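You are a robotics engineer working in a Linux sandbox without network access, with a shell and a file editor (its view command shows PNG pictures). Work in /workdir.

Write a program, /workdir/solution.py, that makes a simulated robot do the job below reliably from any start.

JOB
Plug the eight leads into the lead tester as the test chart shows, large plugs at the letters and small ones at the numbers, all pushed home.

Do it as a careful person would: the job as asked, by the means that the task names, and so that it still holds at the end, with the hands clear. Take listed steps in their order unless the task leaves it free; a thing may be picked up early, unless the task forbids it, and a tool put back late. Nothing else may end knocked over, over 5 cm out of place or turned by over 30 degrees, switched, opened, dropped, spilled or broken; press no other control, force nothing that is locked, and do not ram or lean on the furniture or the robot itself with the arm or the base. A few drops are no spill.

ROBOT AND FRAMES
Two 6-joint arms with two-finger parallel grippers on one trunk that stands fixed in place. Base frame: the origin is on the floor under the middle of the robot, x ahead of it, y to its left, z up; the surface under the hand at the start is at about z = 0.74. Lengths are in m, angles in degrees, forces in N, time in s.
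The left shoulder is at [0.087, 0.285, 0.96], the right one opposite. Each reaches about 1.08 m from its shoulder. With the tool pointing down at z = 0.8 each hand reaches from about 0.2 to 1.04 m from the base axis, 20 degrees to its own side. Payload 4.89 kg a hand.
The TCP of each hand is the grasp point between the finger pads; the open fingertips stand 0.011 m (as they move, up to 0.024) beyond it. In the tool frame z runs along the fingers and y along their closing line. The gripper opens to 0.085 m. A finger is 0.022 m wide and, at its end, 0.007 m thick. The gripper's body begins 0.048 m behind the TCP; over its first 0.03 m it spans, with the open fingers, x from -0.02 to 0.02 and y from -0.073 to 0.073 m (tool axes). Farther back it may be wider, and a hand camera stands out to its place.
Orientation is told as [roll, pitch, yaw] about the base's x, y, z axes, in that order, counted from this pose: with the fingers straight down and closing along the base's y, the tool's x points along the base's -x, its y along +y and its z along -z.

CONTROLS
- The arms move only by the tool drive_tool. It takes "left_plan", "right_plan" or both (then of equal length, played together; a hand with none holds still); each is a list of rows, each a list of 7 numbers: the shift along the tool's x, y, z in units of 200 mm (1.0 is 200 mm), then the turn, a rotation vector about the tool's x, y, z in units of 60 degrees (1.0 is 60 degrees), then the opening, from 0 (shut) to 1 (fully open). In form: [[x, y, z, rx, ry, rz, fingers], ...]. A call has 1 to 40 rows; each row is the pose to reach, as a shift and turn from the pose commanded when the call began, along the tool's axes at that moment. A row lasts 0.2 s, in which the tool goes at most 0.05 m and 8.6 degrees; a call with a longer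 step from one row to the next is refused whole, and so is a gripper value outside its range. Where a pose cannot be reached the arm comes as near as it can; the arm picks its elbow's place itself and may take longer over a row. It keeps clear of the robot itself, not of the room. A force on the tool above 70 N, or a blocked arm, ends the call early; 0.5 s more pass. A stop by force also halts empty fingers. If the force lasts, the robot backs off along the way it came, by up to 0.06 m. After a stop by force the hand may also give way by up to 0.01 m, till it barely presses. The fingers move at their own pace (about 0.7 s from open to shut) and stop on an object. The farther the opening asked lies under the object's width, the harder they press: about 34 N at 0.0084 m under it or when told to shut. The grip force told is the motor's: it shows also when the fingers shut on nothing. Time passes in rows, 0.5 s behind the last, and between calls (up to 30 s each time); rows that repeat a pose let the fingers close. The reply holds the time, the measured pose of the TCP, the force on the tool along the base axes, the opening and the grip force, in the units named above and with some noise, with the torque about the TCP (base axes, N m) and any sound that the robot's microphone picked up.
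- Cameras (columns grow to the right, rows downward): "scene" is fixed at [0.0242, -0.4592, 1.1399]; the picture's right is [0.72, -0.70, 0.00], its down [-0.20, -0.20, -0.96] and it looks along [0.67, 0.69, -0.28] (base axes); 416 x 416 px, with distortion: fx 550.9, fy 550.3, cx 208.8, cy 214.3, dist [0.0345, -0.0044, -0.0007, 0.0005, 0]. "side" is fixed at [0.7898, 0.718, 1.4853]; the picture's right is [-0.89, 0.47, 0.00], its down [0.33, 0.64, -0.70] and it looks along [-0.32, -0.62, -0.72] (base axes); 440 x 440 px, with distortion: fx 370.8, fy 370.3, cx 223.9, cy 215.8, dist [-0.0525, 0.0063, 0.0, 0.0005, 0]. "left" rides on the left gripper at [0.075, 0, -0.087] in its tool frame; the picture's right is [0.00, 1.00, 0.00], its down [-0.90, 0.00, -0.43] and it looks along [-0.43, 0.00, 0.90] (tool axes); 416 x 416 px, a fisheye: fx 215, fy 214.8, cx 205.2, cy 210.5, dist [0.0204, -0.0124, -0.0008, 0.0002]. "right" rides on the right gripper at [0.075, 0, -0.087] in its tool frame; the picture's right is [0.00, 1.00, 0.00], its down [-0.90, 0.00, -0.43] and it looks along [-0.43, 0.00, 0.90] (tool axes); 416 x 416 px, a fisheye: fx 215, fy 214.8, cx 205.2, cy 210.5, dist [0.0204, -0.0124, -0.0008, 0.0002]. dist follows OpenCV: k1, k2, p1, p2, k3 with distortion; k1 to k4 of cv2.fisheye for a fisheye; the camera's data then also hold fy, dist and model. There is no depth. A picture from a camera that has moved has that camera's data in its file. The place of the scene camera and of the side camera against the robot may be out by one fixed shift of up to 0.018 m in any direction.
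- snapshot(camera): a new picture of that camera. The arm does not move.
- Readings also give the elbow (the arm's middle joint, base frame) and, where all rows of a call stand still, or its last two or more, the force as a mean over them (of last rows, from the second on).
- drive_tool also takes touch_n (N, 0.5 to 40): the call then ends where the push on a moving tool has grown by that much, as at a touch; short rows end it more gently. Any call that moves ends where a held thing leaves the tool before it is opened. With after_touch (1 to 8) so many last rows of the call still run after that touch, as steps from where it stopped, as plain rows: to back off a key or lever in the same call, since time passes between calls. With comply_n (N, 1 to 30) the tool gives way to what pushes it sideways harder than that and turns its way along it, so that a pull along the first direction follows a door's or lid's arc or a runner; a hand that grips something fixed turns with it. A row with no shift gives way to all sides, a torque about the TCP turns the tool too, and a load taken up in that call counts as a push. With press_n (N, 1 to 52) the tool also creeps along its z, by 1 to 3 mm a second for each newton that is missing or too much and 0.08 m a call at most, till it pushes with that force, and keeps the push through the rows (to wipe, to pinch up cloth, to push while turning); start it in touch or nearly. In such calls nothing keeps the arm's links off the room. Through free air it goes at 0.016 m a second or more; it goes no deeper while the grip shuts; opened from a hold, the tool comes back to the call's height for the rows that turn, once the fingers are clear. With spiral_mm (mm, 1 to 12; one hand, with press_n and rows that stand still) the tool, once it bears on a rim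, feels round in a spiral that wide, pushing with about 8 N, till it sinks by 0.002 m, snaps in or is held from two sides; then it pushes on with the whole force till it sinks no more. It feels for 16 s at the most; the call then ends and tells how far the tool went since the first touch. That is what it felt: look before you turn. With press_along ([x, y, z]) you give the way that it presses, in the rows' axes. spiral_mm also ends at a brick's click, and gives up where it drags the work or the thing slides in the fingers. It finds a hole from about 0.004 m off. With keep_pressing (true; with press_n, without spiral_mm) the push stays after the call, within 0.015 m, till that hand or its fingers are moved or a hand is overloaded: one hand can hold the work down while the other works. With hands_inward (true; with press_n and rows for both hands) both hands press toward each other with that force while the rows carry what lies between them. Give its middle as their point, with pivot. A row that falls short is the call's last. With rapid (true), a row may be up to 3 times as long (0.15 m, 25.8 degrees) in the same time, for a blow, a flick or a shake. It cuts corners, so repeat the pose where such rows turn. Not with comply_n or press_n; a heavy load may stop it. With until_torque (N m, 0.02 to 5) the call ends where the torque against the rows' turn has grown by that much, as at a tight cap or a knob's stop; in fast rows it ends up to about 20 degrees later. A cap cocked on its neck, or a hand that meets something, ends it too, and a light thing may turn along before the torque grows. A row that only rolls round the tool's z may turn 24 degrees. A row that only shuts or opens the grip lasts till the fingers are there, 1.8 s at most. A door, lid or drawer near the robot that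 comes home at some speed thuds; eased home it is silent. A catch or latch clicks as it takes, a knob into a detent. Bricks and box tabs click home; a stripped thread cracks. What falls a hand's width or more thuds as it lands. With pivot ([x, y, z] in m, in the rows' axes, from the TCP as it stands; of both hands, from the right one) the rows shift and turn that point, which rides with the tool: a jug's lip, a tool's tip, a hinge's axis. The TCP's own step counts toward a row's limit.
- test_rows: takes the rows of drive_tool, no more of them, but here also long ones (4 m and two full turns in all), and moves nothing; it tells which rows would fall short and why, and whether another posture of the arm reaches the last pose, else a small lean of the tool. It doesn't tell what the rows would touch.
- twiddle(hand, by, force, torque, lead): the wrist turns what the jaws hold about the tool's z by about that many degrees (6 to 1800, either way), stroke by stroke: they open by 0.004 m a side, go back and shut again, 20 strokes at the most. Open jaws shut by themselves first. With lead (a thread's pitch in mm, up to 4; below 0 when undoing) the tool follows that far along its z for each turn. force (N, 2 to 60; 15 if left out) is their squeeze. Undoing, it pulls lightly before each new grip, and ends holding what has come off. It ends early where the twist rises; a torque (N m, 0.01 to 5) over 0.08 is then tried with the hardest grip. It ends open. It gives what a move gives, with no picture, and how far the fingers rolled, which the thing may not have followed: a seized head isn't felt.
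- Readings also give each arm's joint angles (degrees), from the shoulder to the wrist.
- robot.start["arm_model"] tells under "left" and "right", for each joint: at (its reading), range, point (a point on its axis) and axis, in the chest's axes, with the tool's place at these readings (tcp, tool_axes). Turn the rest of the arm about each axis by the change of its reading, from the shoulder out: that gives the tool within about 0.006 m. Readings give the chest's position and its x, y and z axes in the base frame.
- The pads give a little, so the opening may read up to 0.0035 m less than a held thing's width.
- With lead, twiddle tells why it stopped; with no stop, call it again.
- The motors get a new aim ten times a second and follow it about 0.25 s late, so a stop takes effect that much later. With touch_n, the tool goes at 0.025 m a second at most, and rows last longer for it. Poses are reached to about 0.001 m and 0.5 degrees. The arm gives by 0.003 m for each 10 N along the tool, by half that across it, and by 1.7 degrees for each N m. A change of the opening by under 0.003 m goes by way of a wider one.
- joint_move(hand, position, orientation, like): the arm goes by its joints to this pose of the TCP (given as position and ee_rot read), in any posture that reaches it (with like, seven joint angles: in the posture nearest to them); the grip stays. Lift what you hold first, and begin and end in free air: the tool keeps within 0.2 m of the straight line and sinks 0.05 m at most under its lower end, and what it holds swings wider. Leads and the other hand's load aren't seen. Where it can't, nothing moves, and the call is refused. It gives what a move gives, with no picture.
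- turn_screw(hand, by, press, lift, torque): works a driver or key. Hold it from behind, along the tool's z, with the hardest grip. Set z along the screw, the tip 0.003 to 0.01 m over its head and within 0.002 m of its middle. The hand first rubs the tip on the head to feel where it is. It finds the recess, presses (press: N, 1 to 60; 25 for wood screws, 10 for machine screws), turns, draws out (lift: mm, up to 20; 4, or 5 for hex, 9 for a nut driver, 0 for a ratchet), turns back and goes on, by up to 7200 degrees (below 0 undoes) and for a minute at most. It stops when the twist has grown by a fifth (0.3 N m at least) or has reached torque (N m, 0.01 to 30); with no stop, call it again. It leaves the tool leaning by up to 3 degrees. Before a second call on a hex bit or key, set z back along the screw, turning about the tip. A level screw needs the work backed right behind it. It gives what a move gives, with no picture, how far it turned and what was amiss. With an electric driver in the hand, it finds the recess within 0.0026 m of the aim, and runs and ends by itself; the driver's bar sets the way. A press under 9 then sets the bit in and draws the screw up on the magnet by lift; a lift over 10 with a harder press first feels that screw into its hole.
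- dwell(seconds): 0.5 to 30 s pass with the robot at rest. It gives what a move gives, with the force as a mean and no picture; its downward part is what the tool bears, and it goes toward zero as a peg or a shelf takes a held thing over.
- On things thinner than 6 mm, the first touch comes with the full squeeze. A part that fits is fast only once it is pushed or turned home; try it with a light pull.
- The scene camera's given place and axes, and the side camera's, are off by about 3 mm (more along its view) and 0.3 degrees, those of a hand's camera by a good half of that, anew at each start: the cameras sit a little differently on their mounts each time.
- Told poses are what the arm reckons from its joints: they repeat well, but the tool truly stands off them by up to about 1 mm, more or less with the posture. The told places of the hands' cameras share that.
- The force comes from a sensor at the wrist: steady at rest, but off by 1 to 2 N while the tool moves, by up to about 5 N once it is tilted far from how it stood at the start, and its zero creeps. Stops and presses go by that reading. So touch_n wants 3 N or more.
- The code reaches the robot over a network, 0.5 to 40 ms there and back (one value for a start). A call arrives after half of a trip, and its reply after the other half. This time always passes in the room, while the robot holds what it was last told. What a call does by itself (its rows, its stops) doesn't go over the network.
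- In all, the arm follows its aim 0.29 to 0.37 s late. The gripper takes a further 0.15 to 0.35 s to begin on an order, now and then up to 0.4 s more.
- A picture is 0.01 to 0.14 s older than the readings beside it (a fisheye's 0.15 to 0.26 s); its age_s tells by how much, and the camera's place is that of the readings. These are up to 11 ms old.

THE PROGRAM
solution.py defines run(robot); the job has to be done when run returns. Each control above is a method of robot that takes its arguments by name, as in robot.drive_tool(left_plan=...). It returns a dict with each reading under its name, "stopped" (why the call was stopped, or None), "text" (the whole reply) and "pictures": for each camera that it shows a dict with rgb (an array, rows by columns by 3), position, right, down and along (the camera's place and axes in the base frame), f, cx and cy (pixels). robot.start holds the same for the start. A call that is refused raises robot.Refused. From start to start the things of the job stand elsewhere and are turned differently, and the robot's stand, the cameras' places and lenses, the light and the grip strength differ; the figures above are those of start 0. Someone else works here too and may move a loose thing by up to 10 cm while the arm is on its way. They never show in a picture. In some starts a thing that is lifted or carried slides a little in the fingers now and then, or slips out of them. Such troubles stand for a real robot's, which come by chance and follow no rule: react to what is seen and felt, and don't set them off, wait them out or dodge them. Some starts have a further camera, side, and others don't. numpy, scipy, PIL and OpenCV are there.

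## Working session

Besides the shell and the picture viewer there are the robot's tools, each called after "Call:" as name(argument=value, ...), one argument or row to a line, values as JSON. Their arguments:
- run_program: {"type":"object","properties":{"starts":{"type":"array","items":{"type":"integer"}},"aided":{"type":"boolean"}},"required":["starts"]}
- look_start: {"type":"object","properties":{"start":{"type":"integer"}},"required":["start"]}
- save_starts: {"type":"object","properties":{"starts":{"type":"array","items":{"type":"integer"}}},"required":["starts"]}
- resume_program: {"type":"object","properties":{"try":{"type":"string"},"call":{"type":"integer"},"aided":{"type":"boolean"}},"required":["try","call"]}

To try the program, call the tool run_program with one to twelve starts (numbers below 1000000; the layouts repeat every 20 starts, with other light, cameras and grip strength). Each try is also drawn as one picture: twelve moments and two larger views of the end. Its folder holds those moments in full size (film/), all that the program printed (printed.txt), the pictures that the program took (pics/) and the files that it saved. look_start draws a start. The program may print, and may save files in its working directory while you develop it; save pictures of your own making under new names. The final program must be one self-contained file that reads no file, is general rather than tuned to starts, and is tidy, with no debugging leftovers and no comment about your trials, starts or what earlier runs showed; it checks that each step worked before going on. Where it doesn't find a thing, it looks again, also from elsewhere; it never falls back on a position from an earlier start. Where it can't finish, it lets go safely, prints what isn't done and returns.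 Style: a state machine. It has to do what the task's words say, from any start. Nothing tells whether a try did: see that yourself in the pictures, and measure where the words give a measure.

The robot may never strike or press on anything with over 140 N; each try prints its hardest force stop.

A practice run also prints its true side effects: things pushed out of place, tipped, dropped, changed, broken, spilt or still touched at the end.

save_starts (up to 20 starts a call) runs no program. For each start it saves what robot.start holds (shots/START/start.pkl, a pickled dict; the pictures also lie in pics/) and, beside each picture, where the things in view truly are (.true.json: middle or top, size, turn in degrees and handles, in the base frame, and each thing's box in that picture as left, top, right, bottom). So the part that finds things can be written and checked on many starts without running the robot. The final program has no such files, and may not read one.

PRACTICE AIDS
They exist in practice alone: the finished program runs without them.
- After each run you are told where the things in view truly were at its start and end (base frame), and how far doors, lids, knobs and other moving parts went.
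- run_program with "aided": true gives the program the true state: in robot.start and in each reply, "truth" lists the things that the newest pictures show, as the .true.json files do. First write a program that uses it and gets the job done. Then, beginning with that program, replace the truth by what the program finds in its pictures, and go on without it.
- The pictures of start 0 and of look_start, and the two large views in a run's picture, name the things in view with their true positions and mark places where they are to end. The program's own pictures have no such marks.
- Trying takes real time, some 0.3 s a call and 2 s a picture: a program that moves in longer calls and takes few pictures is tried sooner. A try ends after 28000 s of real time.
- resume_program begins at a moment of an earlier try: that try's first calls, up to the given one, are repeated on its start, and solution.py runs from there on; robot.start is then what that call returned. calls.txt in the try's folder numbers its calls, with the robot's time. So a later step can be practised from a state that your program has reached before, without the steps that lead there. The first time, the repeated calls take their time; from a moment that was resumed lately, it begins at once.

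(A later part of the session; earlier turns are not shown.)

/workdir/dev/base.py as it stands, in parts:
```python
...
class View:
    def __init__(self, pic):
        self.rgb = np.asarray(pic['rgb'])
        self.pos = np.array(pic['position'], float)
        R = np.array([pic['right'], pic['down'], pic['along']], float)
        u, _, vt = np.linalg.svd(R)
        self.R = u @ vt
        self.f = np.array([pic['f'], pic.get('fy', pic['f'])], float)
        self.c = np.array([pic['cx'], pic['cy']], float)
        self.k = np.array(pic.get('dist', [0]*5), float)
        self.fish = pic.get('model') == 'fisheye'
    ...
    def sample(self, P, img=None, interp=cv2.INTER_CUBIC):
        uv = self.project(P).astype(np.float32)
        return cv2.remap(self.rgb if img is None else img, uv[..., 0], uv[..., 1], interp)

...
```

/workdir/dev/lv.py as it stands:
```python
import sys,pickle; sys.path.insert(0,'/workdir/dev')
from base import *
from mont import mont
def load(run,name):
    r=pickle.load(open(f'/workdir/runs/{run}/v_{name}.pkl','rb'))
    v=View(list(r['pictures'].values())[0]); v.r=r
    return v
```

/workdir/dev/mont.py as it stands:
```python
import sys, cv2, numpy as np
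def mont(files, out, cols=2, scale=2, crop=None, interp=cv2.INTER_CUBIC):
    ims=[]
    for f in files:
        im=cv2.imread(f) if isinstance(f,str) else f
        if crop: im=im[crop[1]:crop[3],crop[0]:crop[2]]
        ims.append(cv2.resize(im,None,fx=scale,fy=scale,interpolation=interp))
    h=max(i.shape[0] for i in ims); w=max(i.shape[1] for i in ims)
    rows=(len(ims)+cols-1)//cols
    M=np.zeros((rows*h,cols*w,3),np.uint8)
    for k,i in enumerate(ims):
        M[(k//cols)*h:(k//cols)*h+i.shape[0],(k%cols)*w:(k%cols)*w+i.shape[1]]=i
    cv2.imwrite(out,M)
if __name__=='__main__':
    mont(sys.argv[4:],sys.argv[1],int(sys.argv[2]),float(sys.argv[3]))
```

```bash
cd /workdir; sed -e 's/ T=\[[^]]*\]//; s/ gf=[0-9.]*//; s/ stop=None//' runs/007_start0/printed.txt | cut -c1-330 | head -60;  python3 - <<'E'
import sys; sys.path.insert(0,'dev')
from lv import *
mont([load('007_start0',n).rgb[:416,:416][::-1,::-1,::-1] for n in 'u0 u1 u2 u3 u4 u5 u6 d0 d1 d2 d3 d4'.split()],'v/a.png',4,1.2)
E
```

```text
go t=3.6 (4.3) err=[ 0.2 -0.3  0.2] p=[ 0.4502 -0.2003  0.9302] rot=[-0.1, -45.0, 89.7] F=[ 3.4  0.  -0.6] w=0.0851 
go t=6.1 (3.1) err=[-0.4 -0.1  0. ] p=[0.5216 0.2075 0.7975] rot=[0.0, -0.1, 6.7] F=[ 0.5 -0.8  0.6] w=0.0344 
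go t=6.9 (1.4) err=[-0.2 -0.4  0. ] p=[0.5218 0.2072 0.7675] rot=[-0.1, -0.1, 6.7] F=[0.5 0.1 0.6] w=0.0344 
go t=8.3 (1.9) err=[-0.1 -0.1 -0.1] p=[0.5219 0.2075 0.7674] rot=[-0.1, -0.1, 7.2] F=[ 0.3 -0.7  0.6] w=0.02 
go t=9.9 (3.4) err=[-0.3 -0.   0.1] p=[0.5217 0.2076 0.8176] rot=[-0.1, -0.1, 7.2] F=[-0.3 -1.6  0. ] w=0.02 
     u0 {'centre': [0.524, 0.208, 0.798], 'yaw': -83.0, 'tilt': 90, 'foot_top_z': [0.79, 0.805]}
     u0 {'centre': [0.481, 0.174, 0.747], 'yaw': -90.0, 'tilt': 90, 'foot_top_z': [0.74, 0.753]}
go t=11.4 (2.4) err=[-0.4 -0.   0.1] p=[0.5216 0.2076 0.8676] rot=[-0.1, -0.1, 7.2] F=[ 0.2 -0.8  0.1] w=0.02 
     u1 {'centre': [0.524, 0.208, 0.848], 'yaw': -83.0, 'tilt': 90, 'foot_top_z': [0.84, 0.855]}
     u1 {'centre': [0.485, 0.171, 0.752], 'yaw': -101.0, 'tilt': 72, 'foot_top_z': [0.738, 0.767]}
go t=13.1 (2.3) err=[-0.7 -0.2  0.2] p=[0.5213 0.2074 0.9177] rot=[-0.1, -0.1, 7.2] F=[ 0.3 -0.9  0. ] w=0.02 
     u2 {'centre': [0.524, 0.208, 0.898], 'yaw': -83.0, 'tilt': 90, 'foot_top_z': [0.89, 0.906]}
     u2 {'centre': [0.485, 0.169, 0.754], 'yaw': -146.0, 'tilt': 59, 'foot_top_z': [0.736, 0.773]}
go t=14.8 (2.3) err=[-0.2  0.3 -0.2] p=[0.5218 0.2079 0.9673] rot=[-0.1, -0.1, 7.2] F=[-0.1 -0.9  0. ] w=0.02 
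     u3 {'centre': [0.524, 0.208, 0.947], 'yaw': -83.0, 'tilt': 90, 'foot_top_z': [0.94, 0.955]}
     u3 {'centre': [0.48, 0.17, 0.758], 'yaw': 152.0, 'tilt': 39, 'foot_top_z': [0.738, 0.778]}
go t=16.4 (3.4) err=[ 0.1  0.1 -0.3] p=[0.5221 0.2077 1.0172] rot=[-0.1, -0.1, 7.2] F=[ 0.3 -1.3  0.2] w=0.02 
     u4 {'centre': [0.525, 0.208, 0.997], 'yaw': -83.0, 'tilt': 90, 'foot_top_z': [0.99, 1.005]}
     u4 {'centre': [0.461, 0.183, 0.775], 'yaw': 118.0, 'tilt': 16, 'foot_top_z': [0.754, 0.797]}
go t=19.8 (7.3) err=[0.1 0.3 0.3] p=[0.5977 0.3583 1.0016] rot=[-0.2, -0.1, -23.4] F=[ 0.1 -1.  -0.1] w=0.02 
     d0 {'centre': [0.6, 0.357, 0.982], 'yaw': -113.0, 'tilt': 90, 'foot_top_z': [0.974, 0.989]}
     d0 {'centre': [0.52, 0.383, 0.76], 'yaw': 85.0, 'tilt': 12, 'foot_top_z': [0.739, 0.782]}
go t=21.6 (3.5) err=[ 0.2 -0.3  0.1] p=[0.6162 0.3498 0.9214] rot=[-0.2, -0.1, -23.4] F=[ 0.4 -1.1  0.2] w=0.02 
     d1 {'centre': [0.618, 0.349, 0.902], 'yaw': -113.0, 'tilt': 90, 'foot_top_z': [0.894, 0.909]}
     d1 {'centre': [0.52, 0.389, 0.757], 'yaw': 114.0, 'tilt': 47, 'foot_top_z': [0.737, 0.777]}
go t=23.3 (2.7) err=[-0.2 -0.7  0.5] p=[0.6434 0.3376 0.8518] rot=[-0.2, -0.2, -23.4] F=[ 0.2 -0.6  0.2] w=0.02 
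     d2 {'centre': [0.646, 0.337, 0.832], 'yaw': -113.0, 'tilt': 90, 'foot_top_z': [0.824, 0.84]}
     d2 {'centre': [0.518, 0.373, 0.75], 'yaw': 144.0, 'tilt': 88, 'foot_top_z': [0.74, 0.76]}
go t=25.0 (3.6) err=[-0.2 -0.7  0.3] p=[0.6756 0.3238 0.7816] rot=[-0.2, -0.1, -23.4] F=[ 0.6 -0.5  0.6] w=0.02 
     d3 {'centre': [0.678, 0.323, 0.762], 'yaw': -113.0, 'tilt': 90, 'foot_top_z': [0.754, 0.769]}
     d3 {'centre': [0.52, 0.366, 0.747], 'yaw': 149.0, 'tilt': 87, 'foot_top_z': [0.74, 0.754]}
off [0.003, 0]
go t=26.0 (2.1) err=[ 0.4 -0.4  0.5] p=[0.6819 0.3249 0.7818] rot=[-0.2, -0.1, -23.4] F=[ 0.5 -0.4  0. ] w=0.02 
go t=27.9 (3.0) err=[-5.2  1.7 -0.8] p=[0.6864 0.3226 0.7805] rot=[0.1, 0.9, -23.0] F=[-17.4   7.3   4.1] w=0.02 
go t=28.7 (2.2) err=[ 0.6 -0.5  0.2] p=[0.6821 0.3248 0.7815] rot=[0.0, -0.1, -23.3] F=[ 0.7 -1.   0.4] w=0.02 
off [0.002, 0]
go t=29.5 (1.3) err=[ 0.5 -0.3  0.1] p=[0.6816 0.3241 0.7814] rot=[0.1, -0.1, -23.3] F=[ 0.5 -1.1 -0.3] w=0.02 
go t=31.3 (3.8) err=[-2.1 -0.3 -0.3] p=[0.6892 0.3197 0.781 ] rot=[-0.1, 0.2, -23.4] F=[-6.7 -1.2  1.9] w=0.02 
go t=32.2 (2.0) err=[ 0.5 -0.3 -0.3] p=[0.6816 0.3241 0.781 ] rot=[0.1, -0.1, -23.2] F=[ 0.8 -0.3  0.2] w=0.02 
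off [0, 0.003]
go t=33.0 (2.1) err=[ 0.4 -0.3  0. ] p=[0.6808 0.3222 0.7843] rot=[0.1, -0.1, -23.3] F=[ 0.9 -0.2  0.4] w=0.02 
go t=34.8 (3.3) err=[-5.2  1.5 -0.6] p=[0.6853 0.3197 0.7837] rot=[0.1, 0.9, -23.2] F=[-17.3   7.5   3.5] w=0.02 
go t=35.6 (1.3) err=[ 0.  -0.4 -0.7] p=[0.6804 0.3221 0.7836] rot=[0.0, -0.1, -23.3] F=[ 1.  -0.7 -0.3] w=0.02 
off [0, 0.002]
go t=36.5 (1.2) err=[ 0.1 -0.  -0.1] p=[0.6805 0.3225 0.7832] rot=[0.1, -0.1, -23.3] F=[ 1.2 -0.5  0.3] w=0.02 
go t=38.3 (2.5) err=[-1.9  0.9 -2.1] p=[0.6886 0.3191 0.7812] rot=[0.1, 0.4, -23.2] F=[-3.3  3.  -2.3] w=0.02 
go t=39.1 (1.9) err=[-0.3 -0.5 -0.3] p=[0.6801 0.322  0.783 ] rot=[0.0, -0.1, -23.3] F=[ 0.4 -1.1 -0.1] w=0.02 
off [0, -0.002]
go t=40.0 (1.3) err=[ 0.3 -0.3  0. ] p=[0.6807 0.3222 0.7793] rot=[0.1, -0.1, -23.3] F=[ 0.7 -0.9  0.1] w=0.02 
go t=41.8 (2.7) err=[-1.4  0.7  1.2] p=[0.6891 0.3189 0.7805] rot=[0.2, 0.0, -23.2] F=[-5.1  3.2  4.4] w=0.02 
go t=42.6 (1.2) err=[ 0.3 -0.9  0. ] p=[0.6807 0.3216 0.7793] rot=[0.1, -0.1, -23.3] F=[ 0.  -1.   0.7] w=0.02 
off [0.0012, 0]
go t=43.4 (1.2) err=[-0.2 -0.3  0.1] p=[0.6806 0.3233 0.7814] rot=[0.1, -0.1, -23.3] F=[ 0.3 -1.3 -0.2] w=0.02 
go t=45.2 (3.2) err=[-1.9  0.4 -0.7] p=[0.689  0.3197 0.7806] rot=[0.0, 0.3, -23.3] F=[-4.8  1.6 -0.2] w=0.02 
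go t=46.1 (1.8) err=[ 0.6 -0.5  0.2] p=[0.6814 0.3231 0.7815] rot=[0.1, -0.1, -23.3] F=[ 1.2 -1.  -0.7] w=0.02 
off [0, 0.0012]
go t=46.9 (2.4) err=[ 0.3 -0.4  0.2] p=[0.6807 0.3221 0.7827] rot=[0.1, -0.1, -23.3] F=[ 0.5 -0.5 -0.6] w=0.02 
go t=48.7 (5.2) err=[-1.7  1.  -1.7] p=[0.6888 0.3192 0.7808] rot=[0.1, 0.4, -23.2] F=[-3.6  2.7 -1.8] w=0.02 
go t=49.5 (2.6) err=[-0.3 -0.5  0.3] p=[0.6801 0.322  0.7828] rot=[0.0, -0.1, -23.3] F=[ 0.2 -0.8 -0.7] w=0.02 
go t=50.4 (1.9) err=[ 0.7 -0.1 -0.5] p=[0.6841 0.3244 0.7828] rot=[0.1, -0.1, -23.3] F=[-0.3 -0.7  0.4] w=0.02 
```

View /workdir/v/a.png

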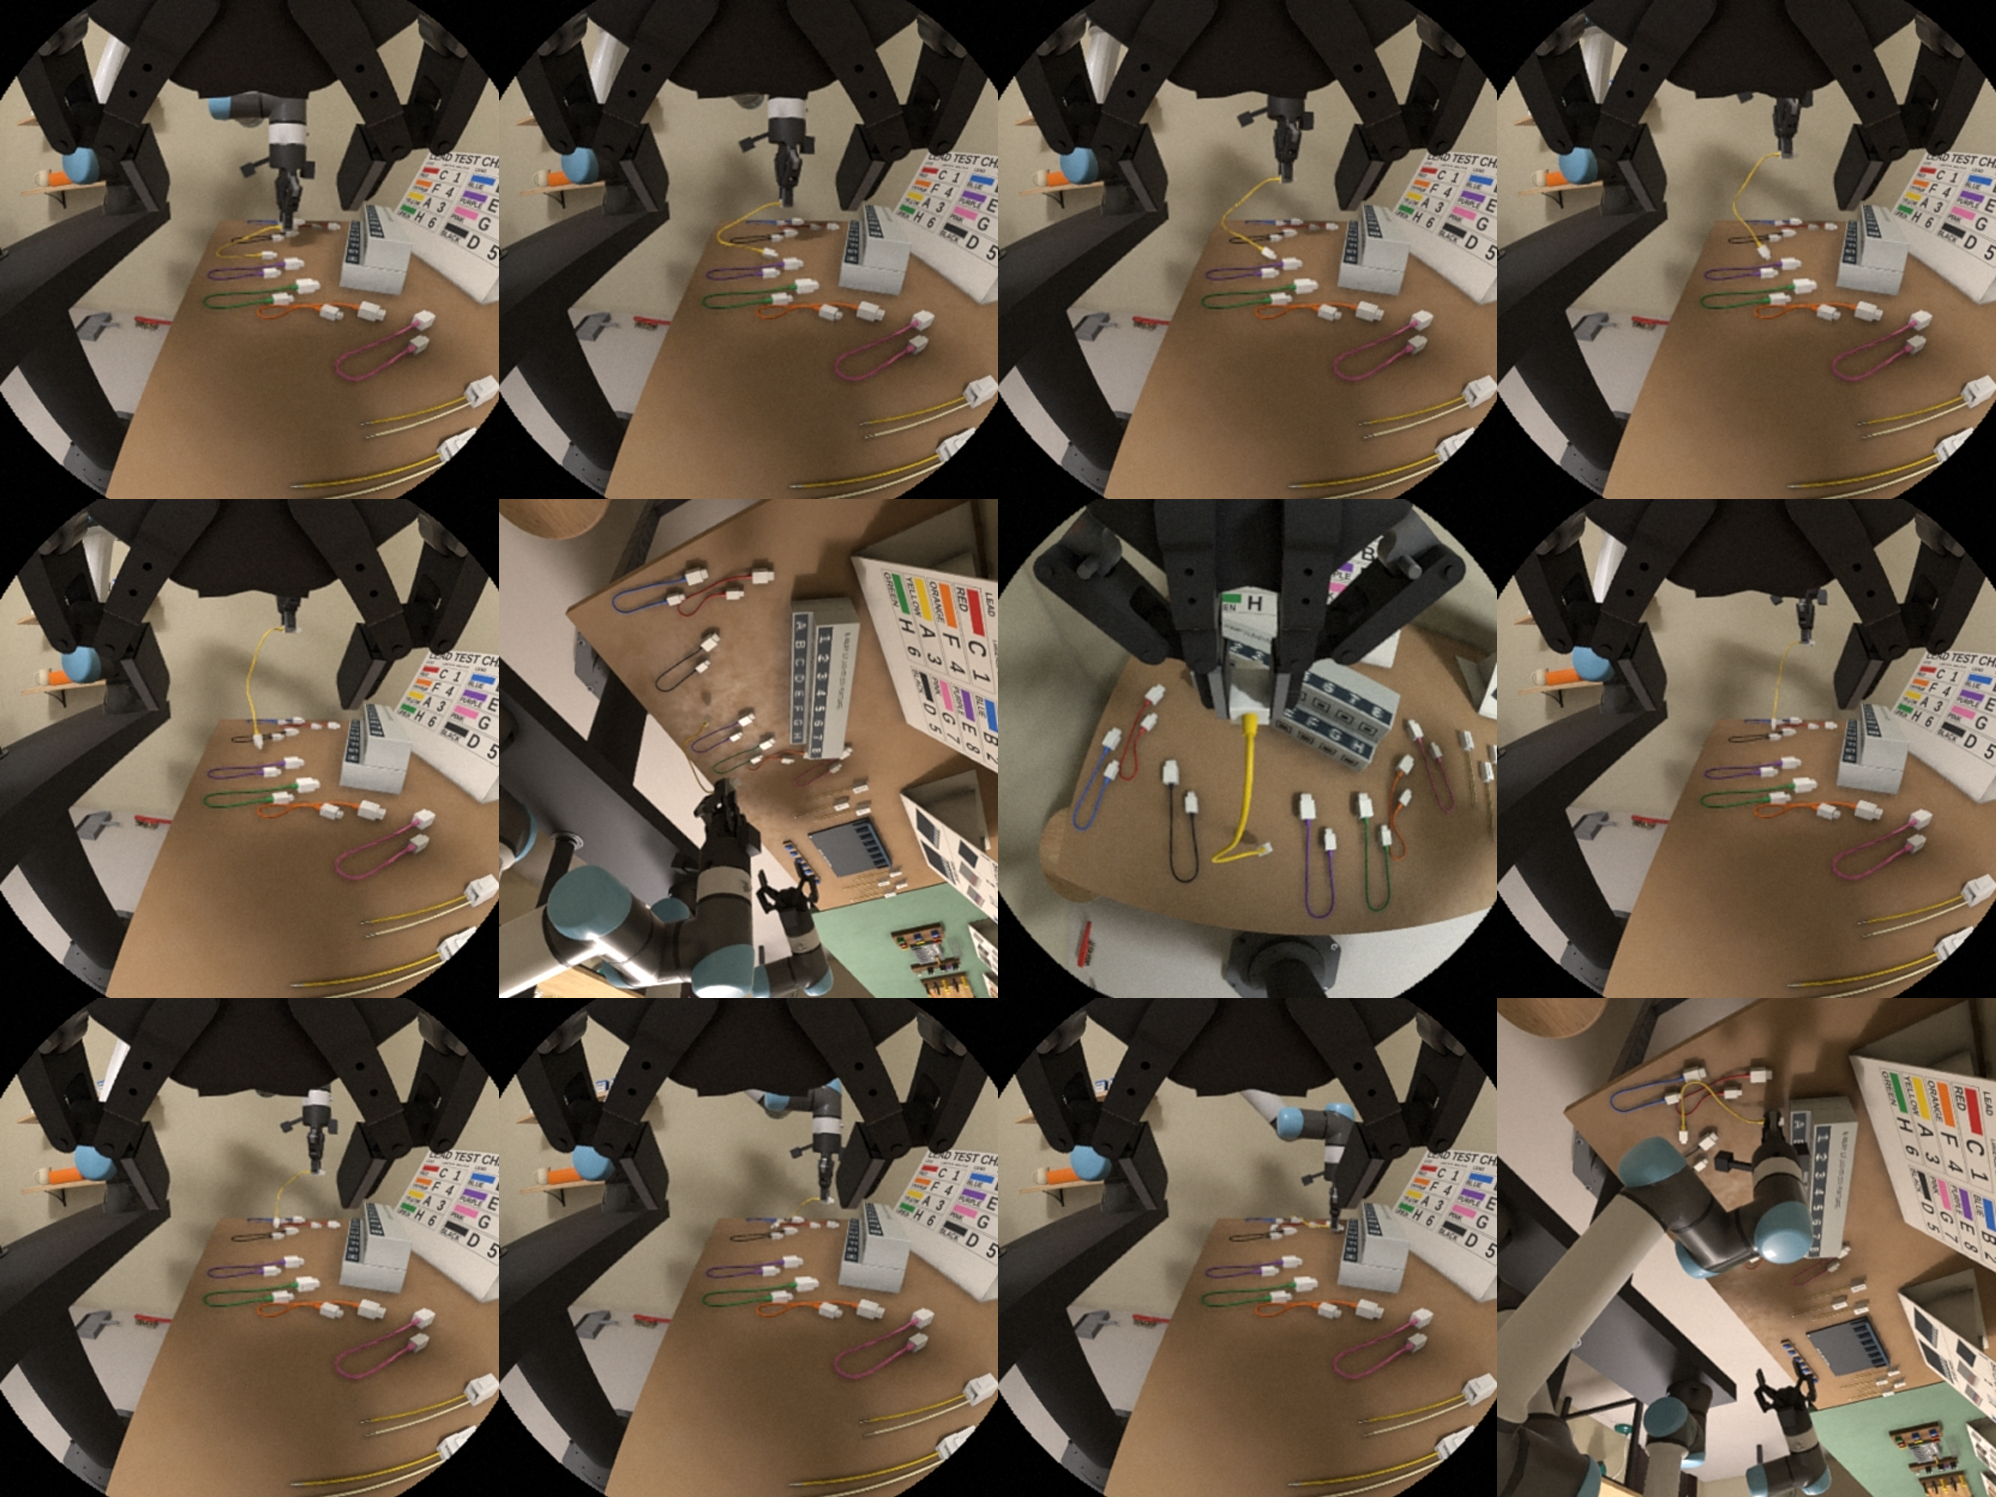

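```bash
cd /workdir; cat > dev/t1.py <<'E'
import sys; sys.path.insert(0,'dev')
from lv import *
import json
ims=[]
for s in range(20):
    d=pickle.load(open(f'shots/{s}/start.pkl','rb'))
    th=json.load(open(f'shots/{s}/pics/000_left.true.json'))['things']
    print(s,[t['foot_top_z'] for t in th if 'foot_top_z' in t][:3],[t['yaw']+90 for t in th if 'large' in t['name']], [t['tilt'] for t in th if 'tilt' in t and t['tilt']!=90], d['pictures']['left']['cx'],d['pictures']['left']['cy'],d['pictures']['right']['cx'],d['pictures']['left']['dist'])
    ims+= [d['pictures']['left']['rgb'],d['pictures']['right']['rgb']]
m=np.percentile(np.array(ims).max(3),85,axis=0)
cv2.imwrite('v/b.png',cv2.resize(m.astype(np.uint8),None,fx=2,fy=2))
out=[]
for s in range(20):
    d=pickle.load(open(f'shots/{s}/start.pkl','rb'))
    X,Y=np.meshgrid(np.arange(1.0,0.25,-0.0025),np.arange(0.7,-0.6,-0.0025),indexing='ij')
    P=np.stack([X,Y,0*X+0.745],-1)
    vl,vr=View(d['pictures']['left']),View(d['pictures']['right'])
    a,b=vl.sample(P),vr.sample(P)
    mid=(vl.pos[1]+vr.pos[1])/2-0.05
    im=np.where((Y>mid)[...,None],a,b)[...,::-1].copy()
    for x in np.arange(0.3,1.0,0.1):
        for y in np.arange(-0.5,0.7,0.1): cv2.circle(im,(int((0.7-y)/0.0025),int((1.0-x)/0.0025)),2 if abs(y)>0.01 and abs(x-.5)>0.01 else 3,(0,255,0) if abs(y)>0.01 and abs(x-.5)>0.01 else (0,0,255),-1)
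    out.append(im)
mont(out,'v/a.png',4,1)
E
python3 dev/t1.py
```

```text
0 [[0.74, 0.755], [0.74, 0.752], [0.74, 0.755]] [-24.0, -38.0, 7.0, 8.0, -12.0] [] 205.2 210.5 205.2 [ 0.0204 -0.0124 -0.0008  0.0002]
1 [[0.74, 0.755], [0.74, 0.752], [0.74, 0.755]] [-32.0, 4.0, -7.0, -11.0, -15.0] [] 205.2 210.5 205.2 [ 0.0204 -0.0124 -0.0008  0.0002]
2 [[0.74, 0.755], [0.74, 0.752], [0.74, 0.755]] [10.0, 38.0, -17.0, -19.0, -17.0] [] 205.2 210.5 205.2 [ 0.0204 -0.0124 -0.0008  0.0002]
3 [[0.74, 0.755], [0.74, 0.752], [0.74, 0.755]] [-31.0, -22.0, -30.0, 8.0, -36.0] [] 205.2 210.5 205.2 [ 0.0204 -0.0124 -0.0008  0.0002]
4 [[0.74, 0.755], [0.74, 0.752], [0.74, 0.755]] [2.0, -18.0, -26.0, -5.0, -2.0] [] 205.2 210.5 205.2 [ 0.0204 -0.0124 -0.0008  0.0002]
5 [[0.74, 0.755], [0.74, 0.752], [0.74, 0.755]] [-11.0, 6.0, 18.0, -45.0, -26.0] [] 205.2 210.5 205.2 [ 0.0204 -0.0124 -0.0008  0.0002]
6 [[0.74, 0.755], [0.74, 0.752], [0.74, 0.755]] [3.0, -33.0, -17.0, 4.0, -14.0] [] 205.2 210.5 205.2 [ 0.0204 -0.0124 -0.0008  0.0002]
7 [[0.74, 0.755], [0.74, 0.752], [0.74, 0.755]] [12.0, -19.0, -30.0, 38.0, -1.0] [] 205.2 210.5 205.2 [ 0.0204 -0.0124 -0.0008  0.0002]
8 [[0.74, 0.755], [0.74, 0.752], [0.74, 0.755]] [-14.0, -17.0, -13.0, -26.0, 24.0] [] 205.2 210.5 205.2 [ 0.0204 -0.0124 -0.0008  0.0002]
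9 [[0.74, 0.755], [0.74, 0.752], [0.74, 0.755]] [-31.0, -30.0, -16.0, 18.0, 9.0] [] 205.2 210.5 205.2 [ 0.0204 -0.0124 -0.0008  0.0002]
10 [[0.74, 0.755], [0.74, 0.752], [0.74, 0.755]] [25.0, -22.0, -9.0, -6.0, 20.0] [] 205.2 210.5 205.2 [ 0.0204 -0.0124 -0.0008  0.0002]
11 [[0.74, 0.755], [0.74, 0.752], [0.74, 0.755]] [-6.0, -1.0, -7.0, 0.0, 22.0] [88] 205.2 210.5 205.2 [ 0.0204 -0.0124 -0.0008  0.0002]
12 [[0.74, 0.755], [0.74, 0.752], [0.74, 0.755]] [12.0, 13.0, -10.0, -18.0, -9.0] [] 205.2 210.5 205.2 [ 0.0204 -0.0124 -0.0008  0.0002]
13 [[0.74, 0.755], [0.74, 0.752], [0.74, 0.755]] [-9.0, -22.0, -2.0, 1.0, 5.0] [] 205.2 210.5 205.2 [ 0.0204 -0.0124 -0.0008  0.0002]
14 [[0.74, 0.755], [0.74, 0.752], [0.74, 0.755]] [-22.0, -7.0, -5.0, -11.0, -25.0] [] 205.2 210.5 205.2 [ 0.0204 -0.0124 -0.0008  0.0002]
15 [[0.74, 0.755], [0.74, 0.752], [0.74, 0.755]] [15.0, -20.0, 6.0, -27.0, -1.0] [] 205.2 210.5 205.2 [ 0.0204 -0.0124 -0.0008  0.0002]
16 [[0.74, 0.755], [0.74, 0.752], [0.74, 0.755]] [-33.0, 27.0, -13.0, 21.0, -19.0] [] 205.2 210.5 205.2 [ 0.0204 -0.0124 -0.0008  0.0002]
17 [[0.74, 0.755], [0.74, 0.752], [0.74, 0.755]] [22.0, 5.0, 17.0, 16.0, -5.0] [] 205.2 210.5 205.2 [ 0.0204 -0.0124 -0.0008  0.0002]
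18 [[0.74, 0.755], [0.74, 0.752], [0.74, 0.755]] [4.0, 19.0, -27.0, -25.0, -9.0] [] 205.2 210.5 205.2 [ 0.0204 -0.0124 -0.0008  0.0002]
19 [[0.74, 0.755], [0.74, 0.752], [0.74, 0.755]] [28.0, -31.0, 5.0, -29.0, -26.0] [] 205.2 210.5 205.2 [ 0.0204 -0.0124 -0.0008  0.0002]
```

View /workdir/v/a.png

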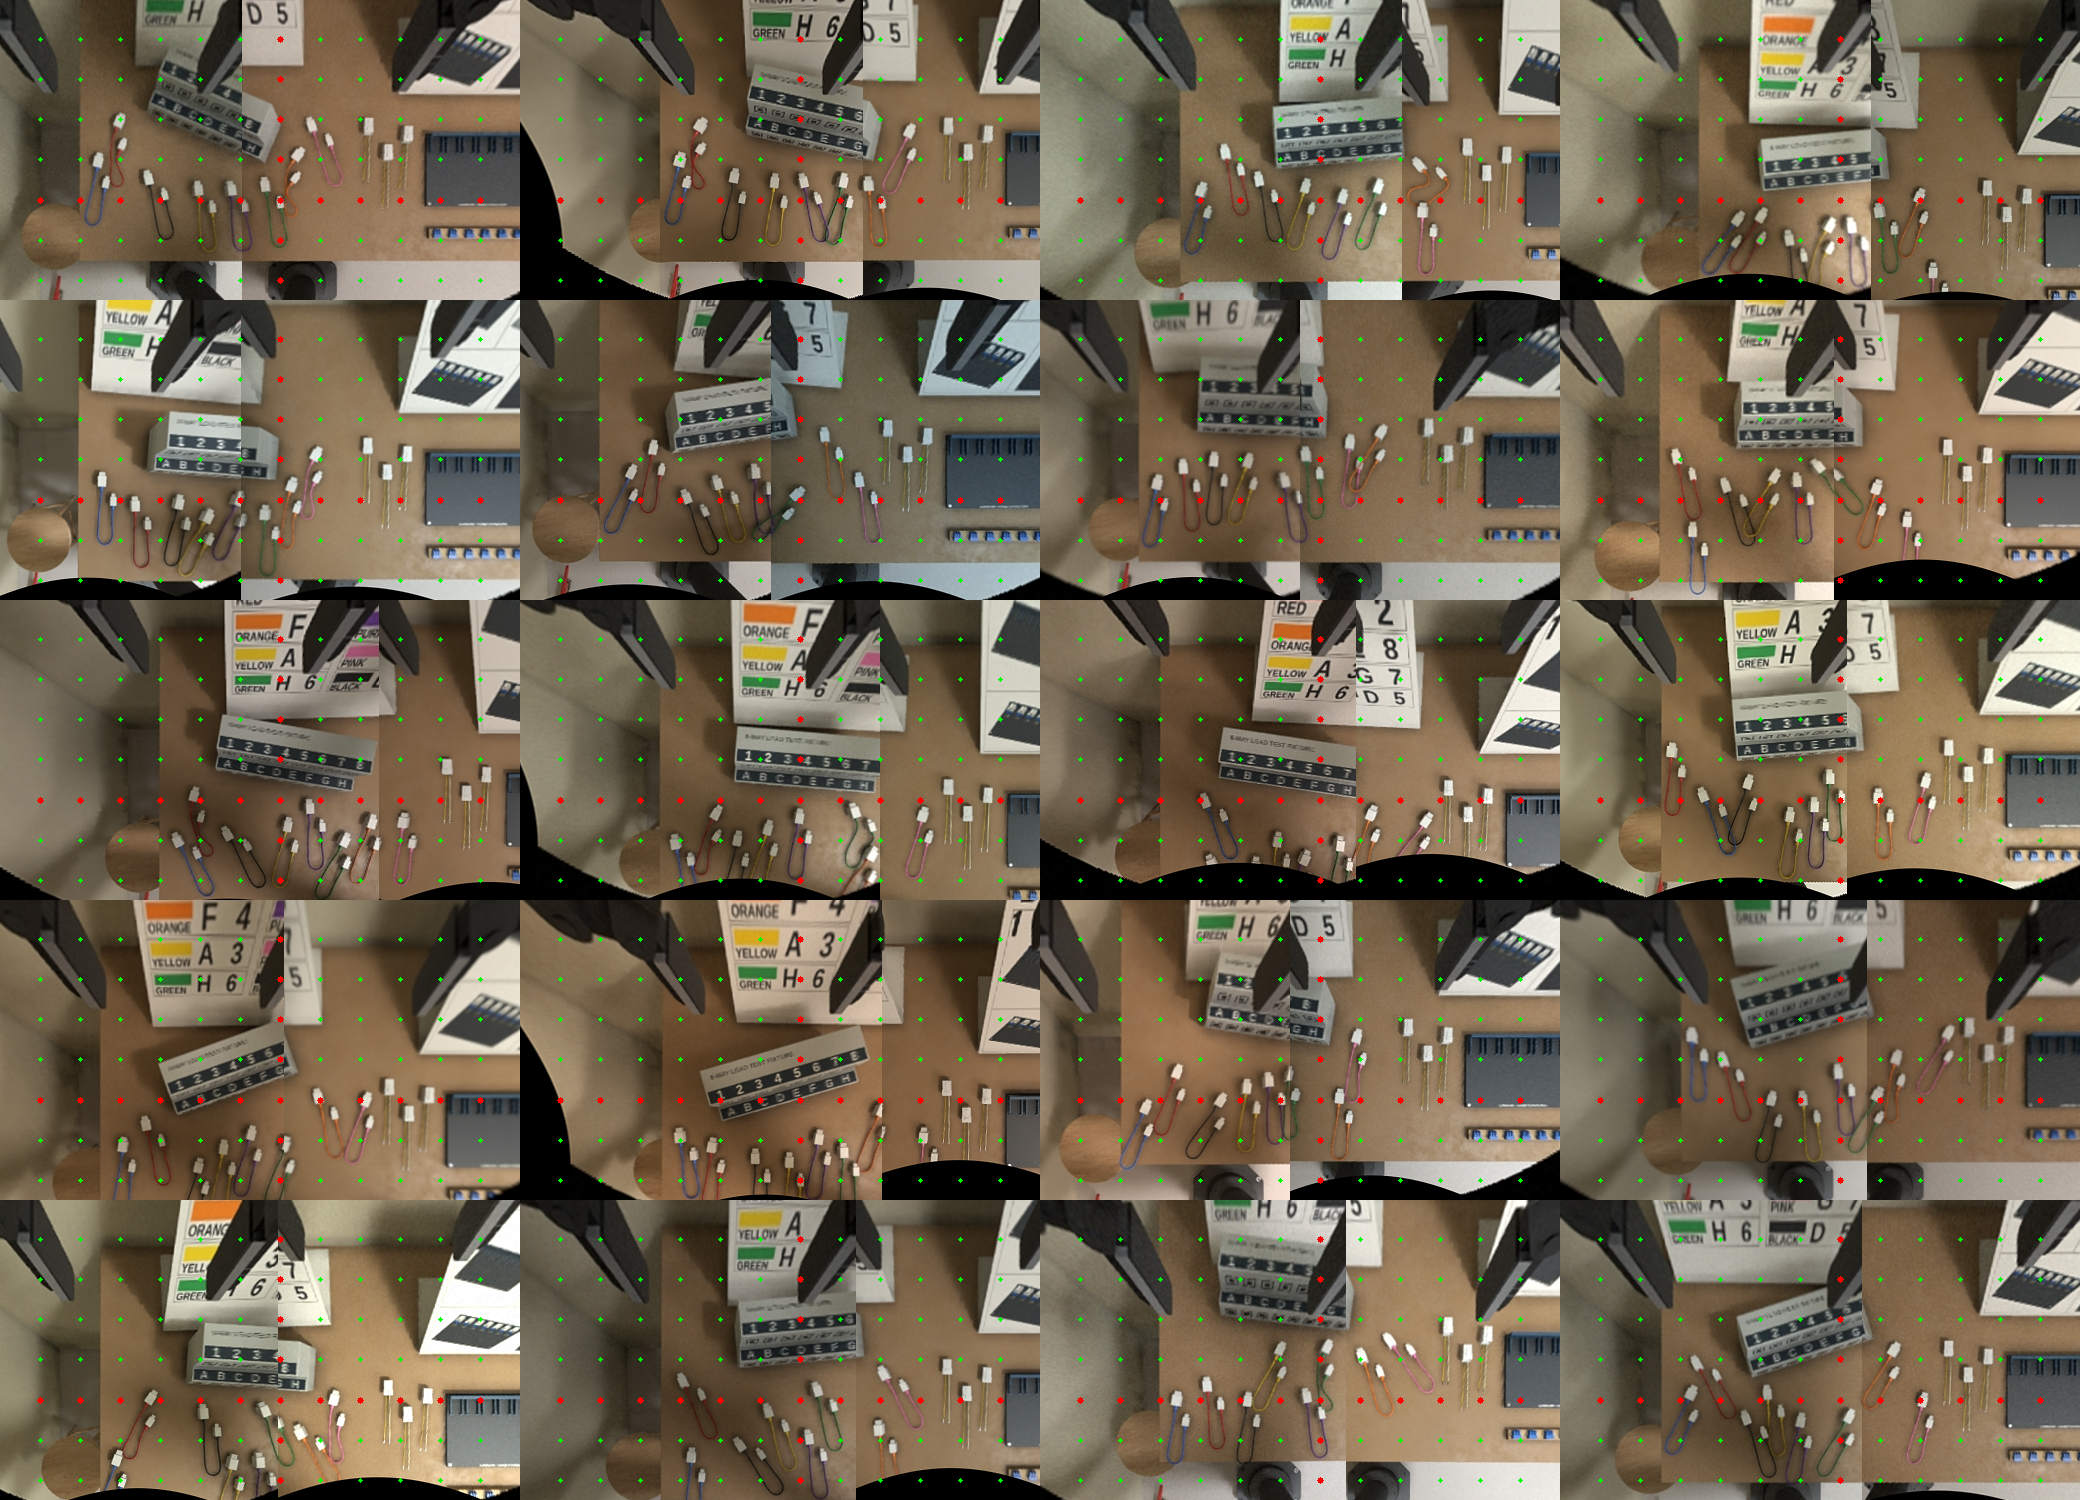

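View /workdir/v/b.png

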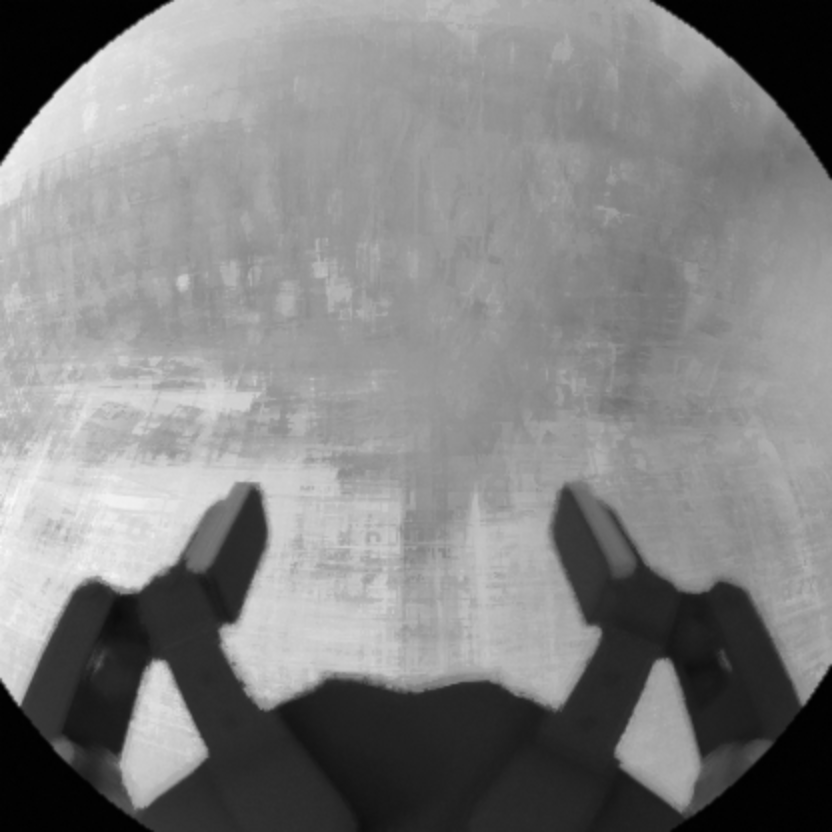

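```bash
cd /workdir; mkdir -p src; cat > src/a_geom.py <<'E'
import itertools
import math

import cv2
import numpy as np
from scipy.optimize import least_squares, linear_sum_assignment
from scipy.spatial.transform import Rotation
from scipy.special import ndtr

TABLE = 0.74
UP = np.array([0.0, 0.0, 1.0])


# ---------------------------------------------------------------- geometry and cameras

def turned(yaw=0.0, pitch=0.0, roll=0.0):
    """Axes (ahead, left, up) as columns, turned by the given degrees."""
    return Rotation.from_euler("xyz", [roll, pitch, yaw], degrees=True).as_matrix()


def heading(axes):
    return math.degrees(math.atan2(axes[1, 0], axes[0, 0]))


def wrap(angle):
    return (angle + 180.0) % 360.0 - 180.0


class Frame:
    """A place with axes (ahead, left, up)."""

    def __init__(self, origin, axes):
        self.origin, self.axes = np.array(origin, float), axes

    def at(self, ahead=0.0, left=0.0, up=0.0):
        return self.world(np.stack(np.broadcast_arrays(ahead, left, up), -1))

    def world(self, local):
        return self.origin + local @ self.axes.T

    def local(self, point):
        return (point - self.origin) @ self.axes

    @property
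    def yaw(self):
        return heading(self.axes)


# What the open gripper hides in its own camera's picture: (right, down) from the centre, in focal lengths.
GRIPPER_HALF = np.array([(0.0, 0.56), (0.20, 0.55), (0.33, 0.61), (0.40, 0.49), (0.30, 0.26), (0.34, 0.11),
                         (0.45, 0.11), (0.58, 0.31), (0.78, 0.34), (1.10, 0.80), (1.10, 1.10), (0.0, 1.10)])


class View:
    """One picture of a hand camera. `mount` is the camera's shift and turn off its told place."""

    def __init__(self, picture, mount):
        self.rgb = np.asarray(picture["rgb"], np.float32)
        self.told = np.array(picture["position"], float)
        u, _, vt = np.linalg.svd(np.array([picture["right"], picture["down"], picture["along"]], float))
        self.told_axes = u @ vt
        self.focal = np.array([picture["f"], picture["fy"]], float)
        self.centre = np.array([picture["cx"], picture["cy"]], float)
        self.dist = np.array(picture["dist"], float)
        self.remount(mount)
        self.clear = np.zeros(self.rgb.shape[:2], np.uint8)
        cv2.circle(self.clear, tuple(int(c) for c in self.centre), int(1.05 * self.focal[0]), 1, -1)
        for side in (-1, 1):
            cv2.fillPoly(self.clear, [np.int32(GRIPPER_HALF * [side, 1] * self.focal + self.centre)], 0)

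    def remount(self, mount):
        self.position = self.told + mount[:3] @ self.told_axes
        self.axes = Rotation.from_rotvec(mount[3:]).as_matrix() @ self.told_axes

    def stretch(self, angle):
        return 1 + angle ** 2 * np.polyval(self.dist[::-1], angle ** 2)

    def project(self, points):
        q = (points - self.position) @ self.axes.T
        radius = np.hypot(q[..., 0], q[..., 1]) + 1e-12
        angle = np.arctan2(radius, q[..., 2])
        return q[..., :2] * (angle * self.stretch(angle) / radius)[..., None] * self.focal + self.centre

    def rays(self, pixels):
        m = (pixels - self.centre) / self.focal
        radius = np.linalg.norm(m, axis=-1) + 1e-12
        angle = radius / self.stretch(radius / self.stretch(radius))
        return np.concatenate([m * (np.sin(angle) / radius)[..., None], np.cos(angle)[..., None]], -1) @ self.axes

    def sample(self, points, image=None):
        """The picture's values where these points (a grid) show."""
        pixels = self.project(points).astype(np.float32)
        return cv2.remap(self.rgb if image is None else image, pixels[..., 0], pixels[..., 1], cv2.INTER_LINEAR)


def span(half, step):
    count = int(round(half / step))
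    return np.arange(-count, count + 1) * step


def soft_box(a, b, size_a, size_b, blur):
    """A blurred rectangle about the origin, on the grid of a (rows) and b (columns)."""
    def band(x, size):
        return ndtr((x + size / 2) / blur) - ndtr((x - size / 2) / blur)
    return np.outer(band(a, size_a), band(b, size_b)).astype(np.float32)


def best_match(image, template):
    """Correlation and (row, column) offset from the image's middle at which the template fits best."""
    score = cv2.matchTemplate(image, template, cv2.TM_CCOEFF_NORMED)
    _, top, _, (col, row) = cv2.minMaxLoc(score)
    place = np.array([row, col], float)
    if not (0 < row < score.shape[0] - 1 and 0 < col < score.shape[1] - 1):
        return 0.0, place * 0
    for axis, (lo, hi) in enumerate([(score[row - 1, col], score[row + 1, col]),
                                     (score[row, col - 1], score[row, col + 1])]):
        place[axis] += 0.5 * (hi - lo) / (2 * top - lo - hi + 1e-9)
    return top, place - (np.array(score.shape) - 1) / 2
E
cat > src/b_tester.py <<'E'


# ---------------------------------------------------------------- the tester

# The tester's frame lies on the table under the middle of the lower row, with "ahead" into the sockets.
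SOCKETS = 8
PITCH = 0.038
TESTER_HALF = 0.159
TESTER_DEPTH = 0.102
FACE = {"large": 0.0, "small": 0.034}
SOCKET_HEIGHT = {"large": 0.0212, "small": 0.0674}
TIER_HEIGHT = {"large": 0.045, "small": 0.0912}
HOLE = {"large": (0.0092, 0.015), "small": (0.0076, 0.0106)}
LABEL_AHEAD = 0.0148
MOUNT_SPREAD = np.array([0.002] * 3 + [0.0035] * 3)


def socket_place(kind, index):
    return np.array([FACE[kind], ((SOCKETS - 1) / 2 - index) * PITCH, SOCKET_HEIGHT[kind]])


def spot_tester(view):
    """The tester's rough frame, from the two dark label strips on its tiers; None if they don't show."""
    step = 0.002
    ahead, left = span(0.0175, step), span(TESTER_HALF, step)
    strip = 1 - soft_box(ahead, left, 0.0235, 0.312, step)
    for index in range(SOCKETS):
        strip += 0.55 * soft_box(ahead, left - socket_place("large", index)[1], 0.016, 0.013, step)
    grey = view.rgb.mean(2)
    middle = view.position + (view.axes[2] - 0.3 * view.axes[1]) * (view.position[2] - TABLE)
    grid = span(0.42, step)

    def search(yaw):
        frame = Frame([middle[0], middle[1], TABLE], turned(yaw))
        score = sum(cv2.matchTemplate(
            view.sample(frame.at(grid[:, None] + FACE[kind] + LABEL_AHEAD, grid[None], TIER_HEIGHT[kind]), grey),
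            strip, cv2.TM_CCOEFF_NORMED) for kind in FACE) / 2
        _, top, _, (col, row) = cv2.minMaxLoc(score)
        return top, Frame(frame.at(grid[row + len(ahead) // 2], grid[col + len(left) // 2]), frame.axes)

    _, frame = max((search(yaw) for yaw in range(-60, 61, 3)), key=lambda found: found[0])
    score, frame = max((search(frame.yaw + d) for d in span(2, 0.5)), key=lambda found: found[0])
    return frame if score > 0.5 else None


def spot_sockets(view, tester, reach=0.008):
    """The empty sockets that show near their expected places: (kind, index, pixel) of each."""
    step, found = 0.0005, []
    grey = view.rgb.mean(2)
    up, left = span(0.0125, step), span(0.0155, step)
    wide_up, wide_left = span(0.0125 + reach, step), span(0.0155 + reach, step)
    for kind, index in itertools.product(FACE, range(SOCKETS)):
        socket = Frame(tester.world(socket_place(kind, index)), tester.axes)
        sight = socket.local(view.position)
        distance = np.linalg.norm(sight)
        if -sight[0] < 0.3 * distance:
            continue
        blur = 0.8 * distance / view.focal[0]
        template = (soft_box(up, left, 0.0156, 0.0211, blur) - soft_box(up, left, 0.020, 0.0255, blur)
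                    - soft_box(up, left, *HOLE[kind], blur))
        score, shift = best_match(view.sample(socket.at(0, wide_left[None], wide_up[:, None]), grey), template)
        if score > 0.78:
            found.append((kind, index, view.project(socket.at(0, shift[1] * step, shift[0] * step))))
    return found


def fit_tester(sightings, tester, mount=None):
    """Fits the tester's frame to sockets seen in views, and the camera's mount unless it is given.

    Returns the frame, the mount and the typical miss in pixels.
    """
    def unpack(x):
        return Frame(tester.origin + x[:3], turned(tester.yaw + math.degrees(x[3]))), x[4:] if mount is None else mount

    def misses(x):
        frame, trial = unpack(x)
        out = []
        for view, sockets in sightings:
            view.remount(trial)
            out += [view.project(frame.world(socket_place(kind, index))) - pixel for kind, index, pixel in sockets]
        return np.concatenate([np.ravel(out) / 0.3, [(frame.origin[2] - TABLE) / 0.001],
                               x[4:] / MOUNT_SPREAD[:len(x) - 4]])

    fit = least_squares(misses, np.zeros(10 if mount is None else 4), loss="soft_l1", x_scale=0.001)
    return *unpack(fit.x), 0.3 * float(np.median(np.abs(misses(fit.x))))
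E
cat > dev/t2.py <<'E'
import pickle,time
exec(open('src/a_geom.py').read()); exec(open('src/b_tester.py').read().replace("return frame if score > 0.5 else None","return frame, score"))
for s in range(20):
    d=pickle.load(open(f'shots/{s}/start.pkl','rb'))
    o=[]
    for side in ('left','right'):
        t=time.time()
        f,sc=spot_tester(View(d['pictures'][side],np.zeros(6)))
        o.append(f'{f.origin[:2].round(3)} {f.yaw:.1f} {sc:.2f} ({time.time()-t:.1f}s)')
    print(s,o)
E
python3 dev/t2.py
```

```text
0 ['[0.657 0.188] -23.5 0.76 (1.8s)', '[0.643 0.154] -23.5 0.59 (1.8s)']
1 ['[ 0.631 -0.023] -12.5 0.80 (1.8s)', '[ 0.625 -0.061] -12.5 0.64 (1.9s)']
2 ['[ 0.594 -0.049] 4.5 0.86 (1.9s)', '[ 0.602 -0.163] 4.5 0.54 (1.8s)']
3 ['[0.543 0.039] 5.0 0.79 (1.8s)', '[ 0.547 -0.037] 5.5 0.61 (1.8s)']
4 ['[0.567 0.251] -4.5 0.63 (1.8s)', '[0.558 0.06 ] -3.5 0.50 (1.8s)']
5 ['[0.644 0.169] 8.5 0.78 (2.0s)', '[0.65 0.09] 9.0 0.69 (1.8s)']
6 ['[0.667 0.148] -2.5 0.82 (1.8s)', '[0.664 0.14 ] -1.5 0.60 (1.7s)']
7 ['[0.634 0.105] 1.0 0.88 (1.9s)', '[0.636 0.03 ] 1.0 0.63 (1.9s)']
8 ['[0.55  0.004] -10.0 0.78 (1.8s)', '[ 0.216 -0.6  ] 1.5 0.44 (1.8s)']
9 ['[0.533 0.005] -5.0 0.78 (1.9s)', '[ 0.28  -0.601] -0.5 0.41 (1.8s)']
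10 ['[0.537 0.091] -8.5 0.74 (1.8s)', '[ 0.588 -0.536] -1.0 0.39 (1.7s)']
11 ['[0.613 0.1  ] 4.5 0.84 (1.7s)', '[0.616 0.066] 4.5 0.72 (1.8s)']
12 ['[0.518 0.107] 19.5 0.86 (1.8s)', '[0.53  0.073] 19.5 0.77 (1.8s)']
13 ['[0.497 0.032] 16.0 0.77 (1.6s)', '[ 0.588 -0.614] -1.0 0.43 (1.7s)']
14 ['[0.66  0.135] -8.5 0.74 (1.7s)', '[0.658 0.099] -9.0 0.68 (1.9s)']
15 ['[0.654 0.143] 15.5 0.70 (2.0s)', '[0.669 0.068] 16.0 0.66 (1.9s)']
16 ['[0.538 0.114] -3.5 0.70 (1.9s)', '[0.532 0.004] -3.5 0.54 (1.8s)']
17 ['[ 0.597 -0.004] 5.5 0.86 (1.8s)', '[ 0.608 -0.116] 6.0 0.48 (1.8s)']
18 ['[0.695 0.092] -7.0 0.67 (1.8s)', '[0.688 0.013] -7.0 0.41 (1.7s)']
19 ['[0.608 0.07 ] 18.0 0.88 (1.7s)', '[0.618 0.034] 17.5 0.78 (1.8s)']
```

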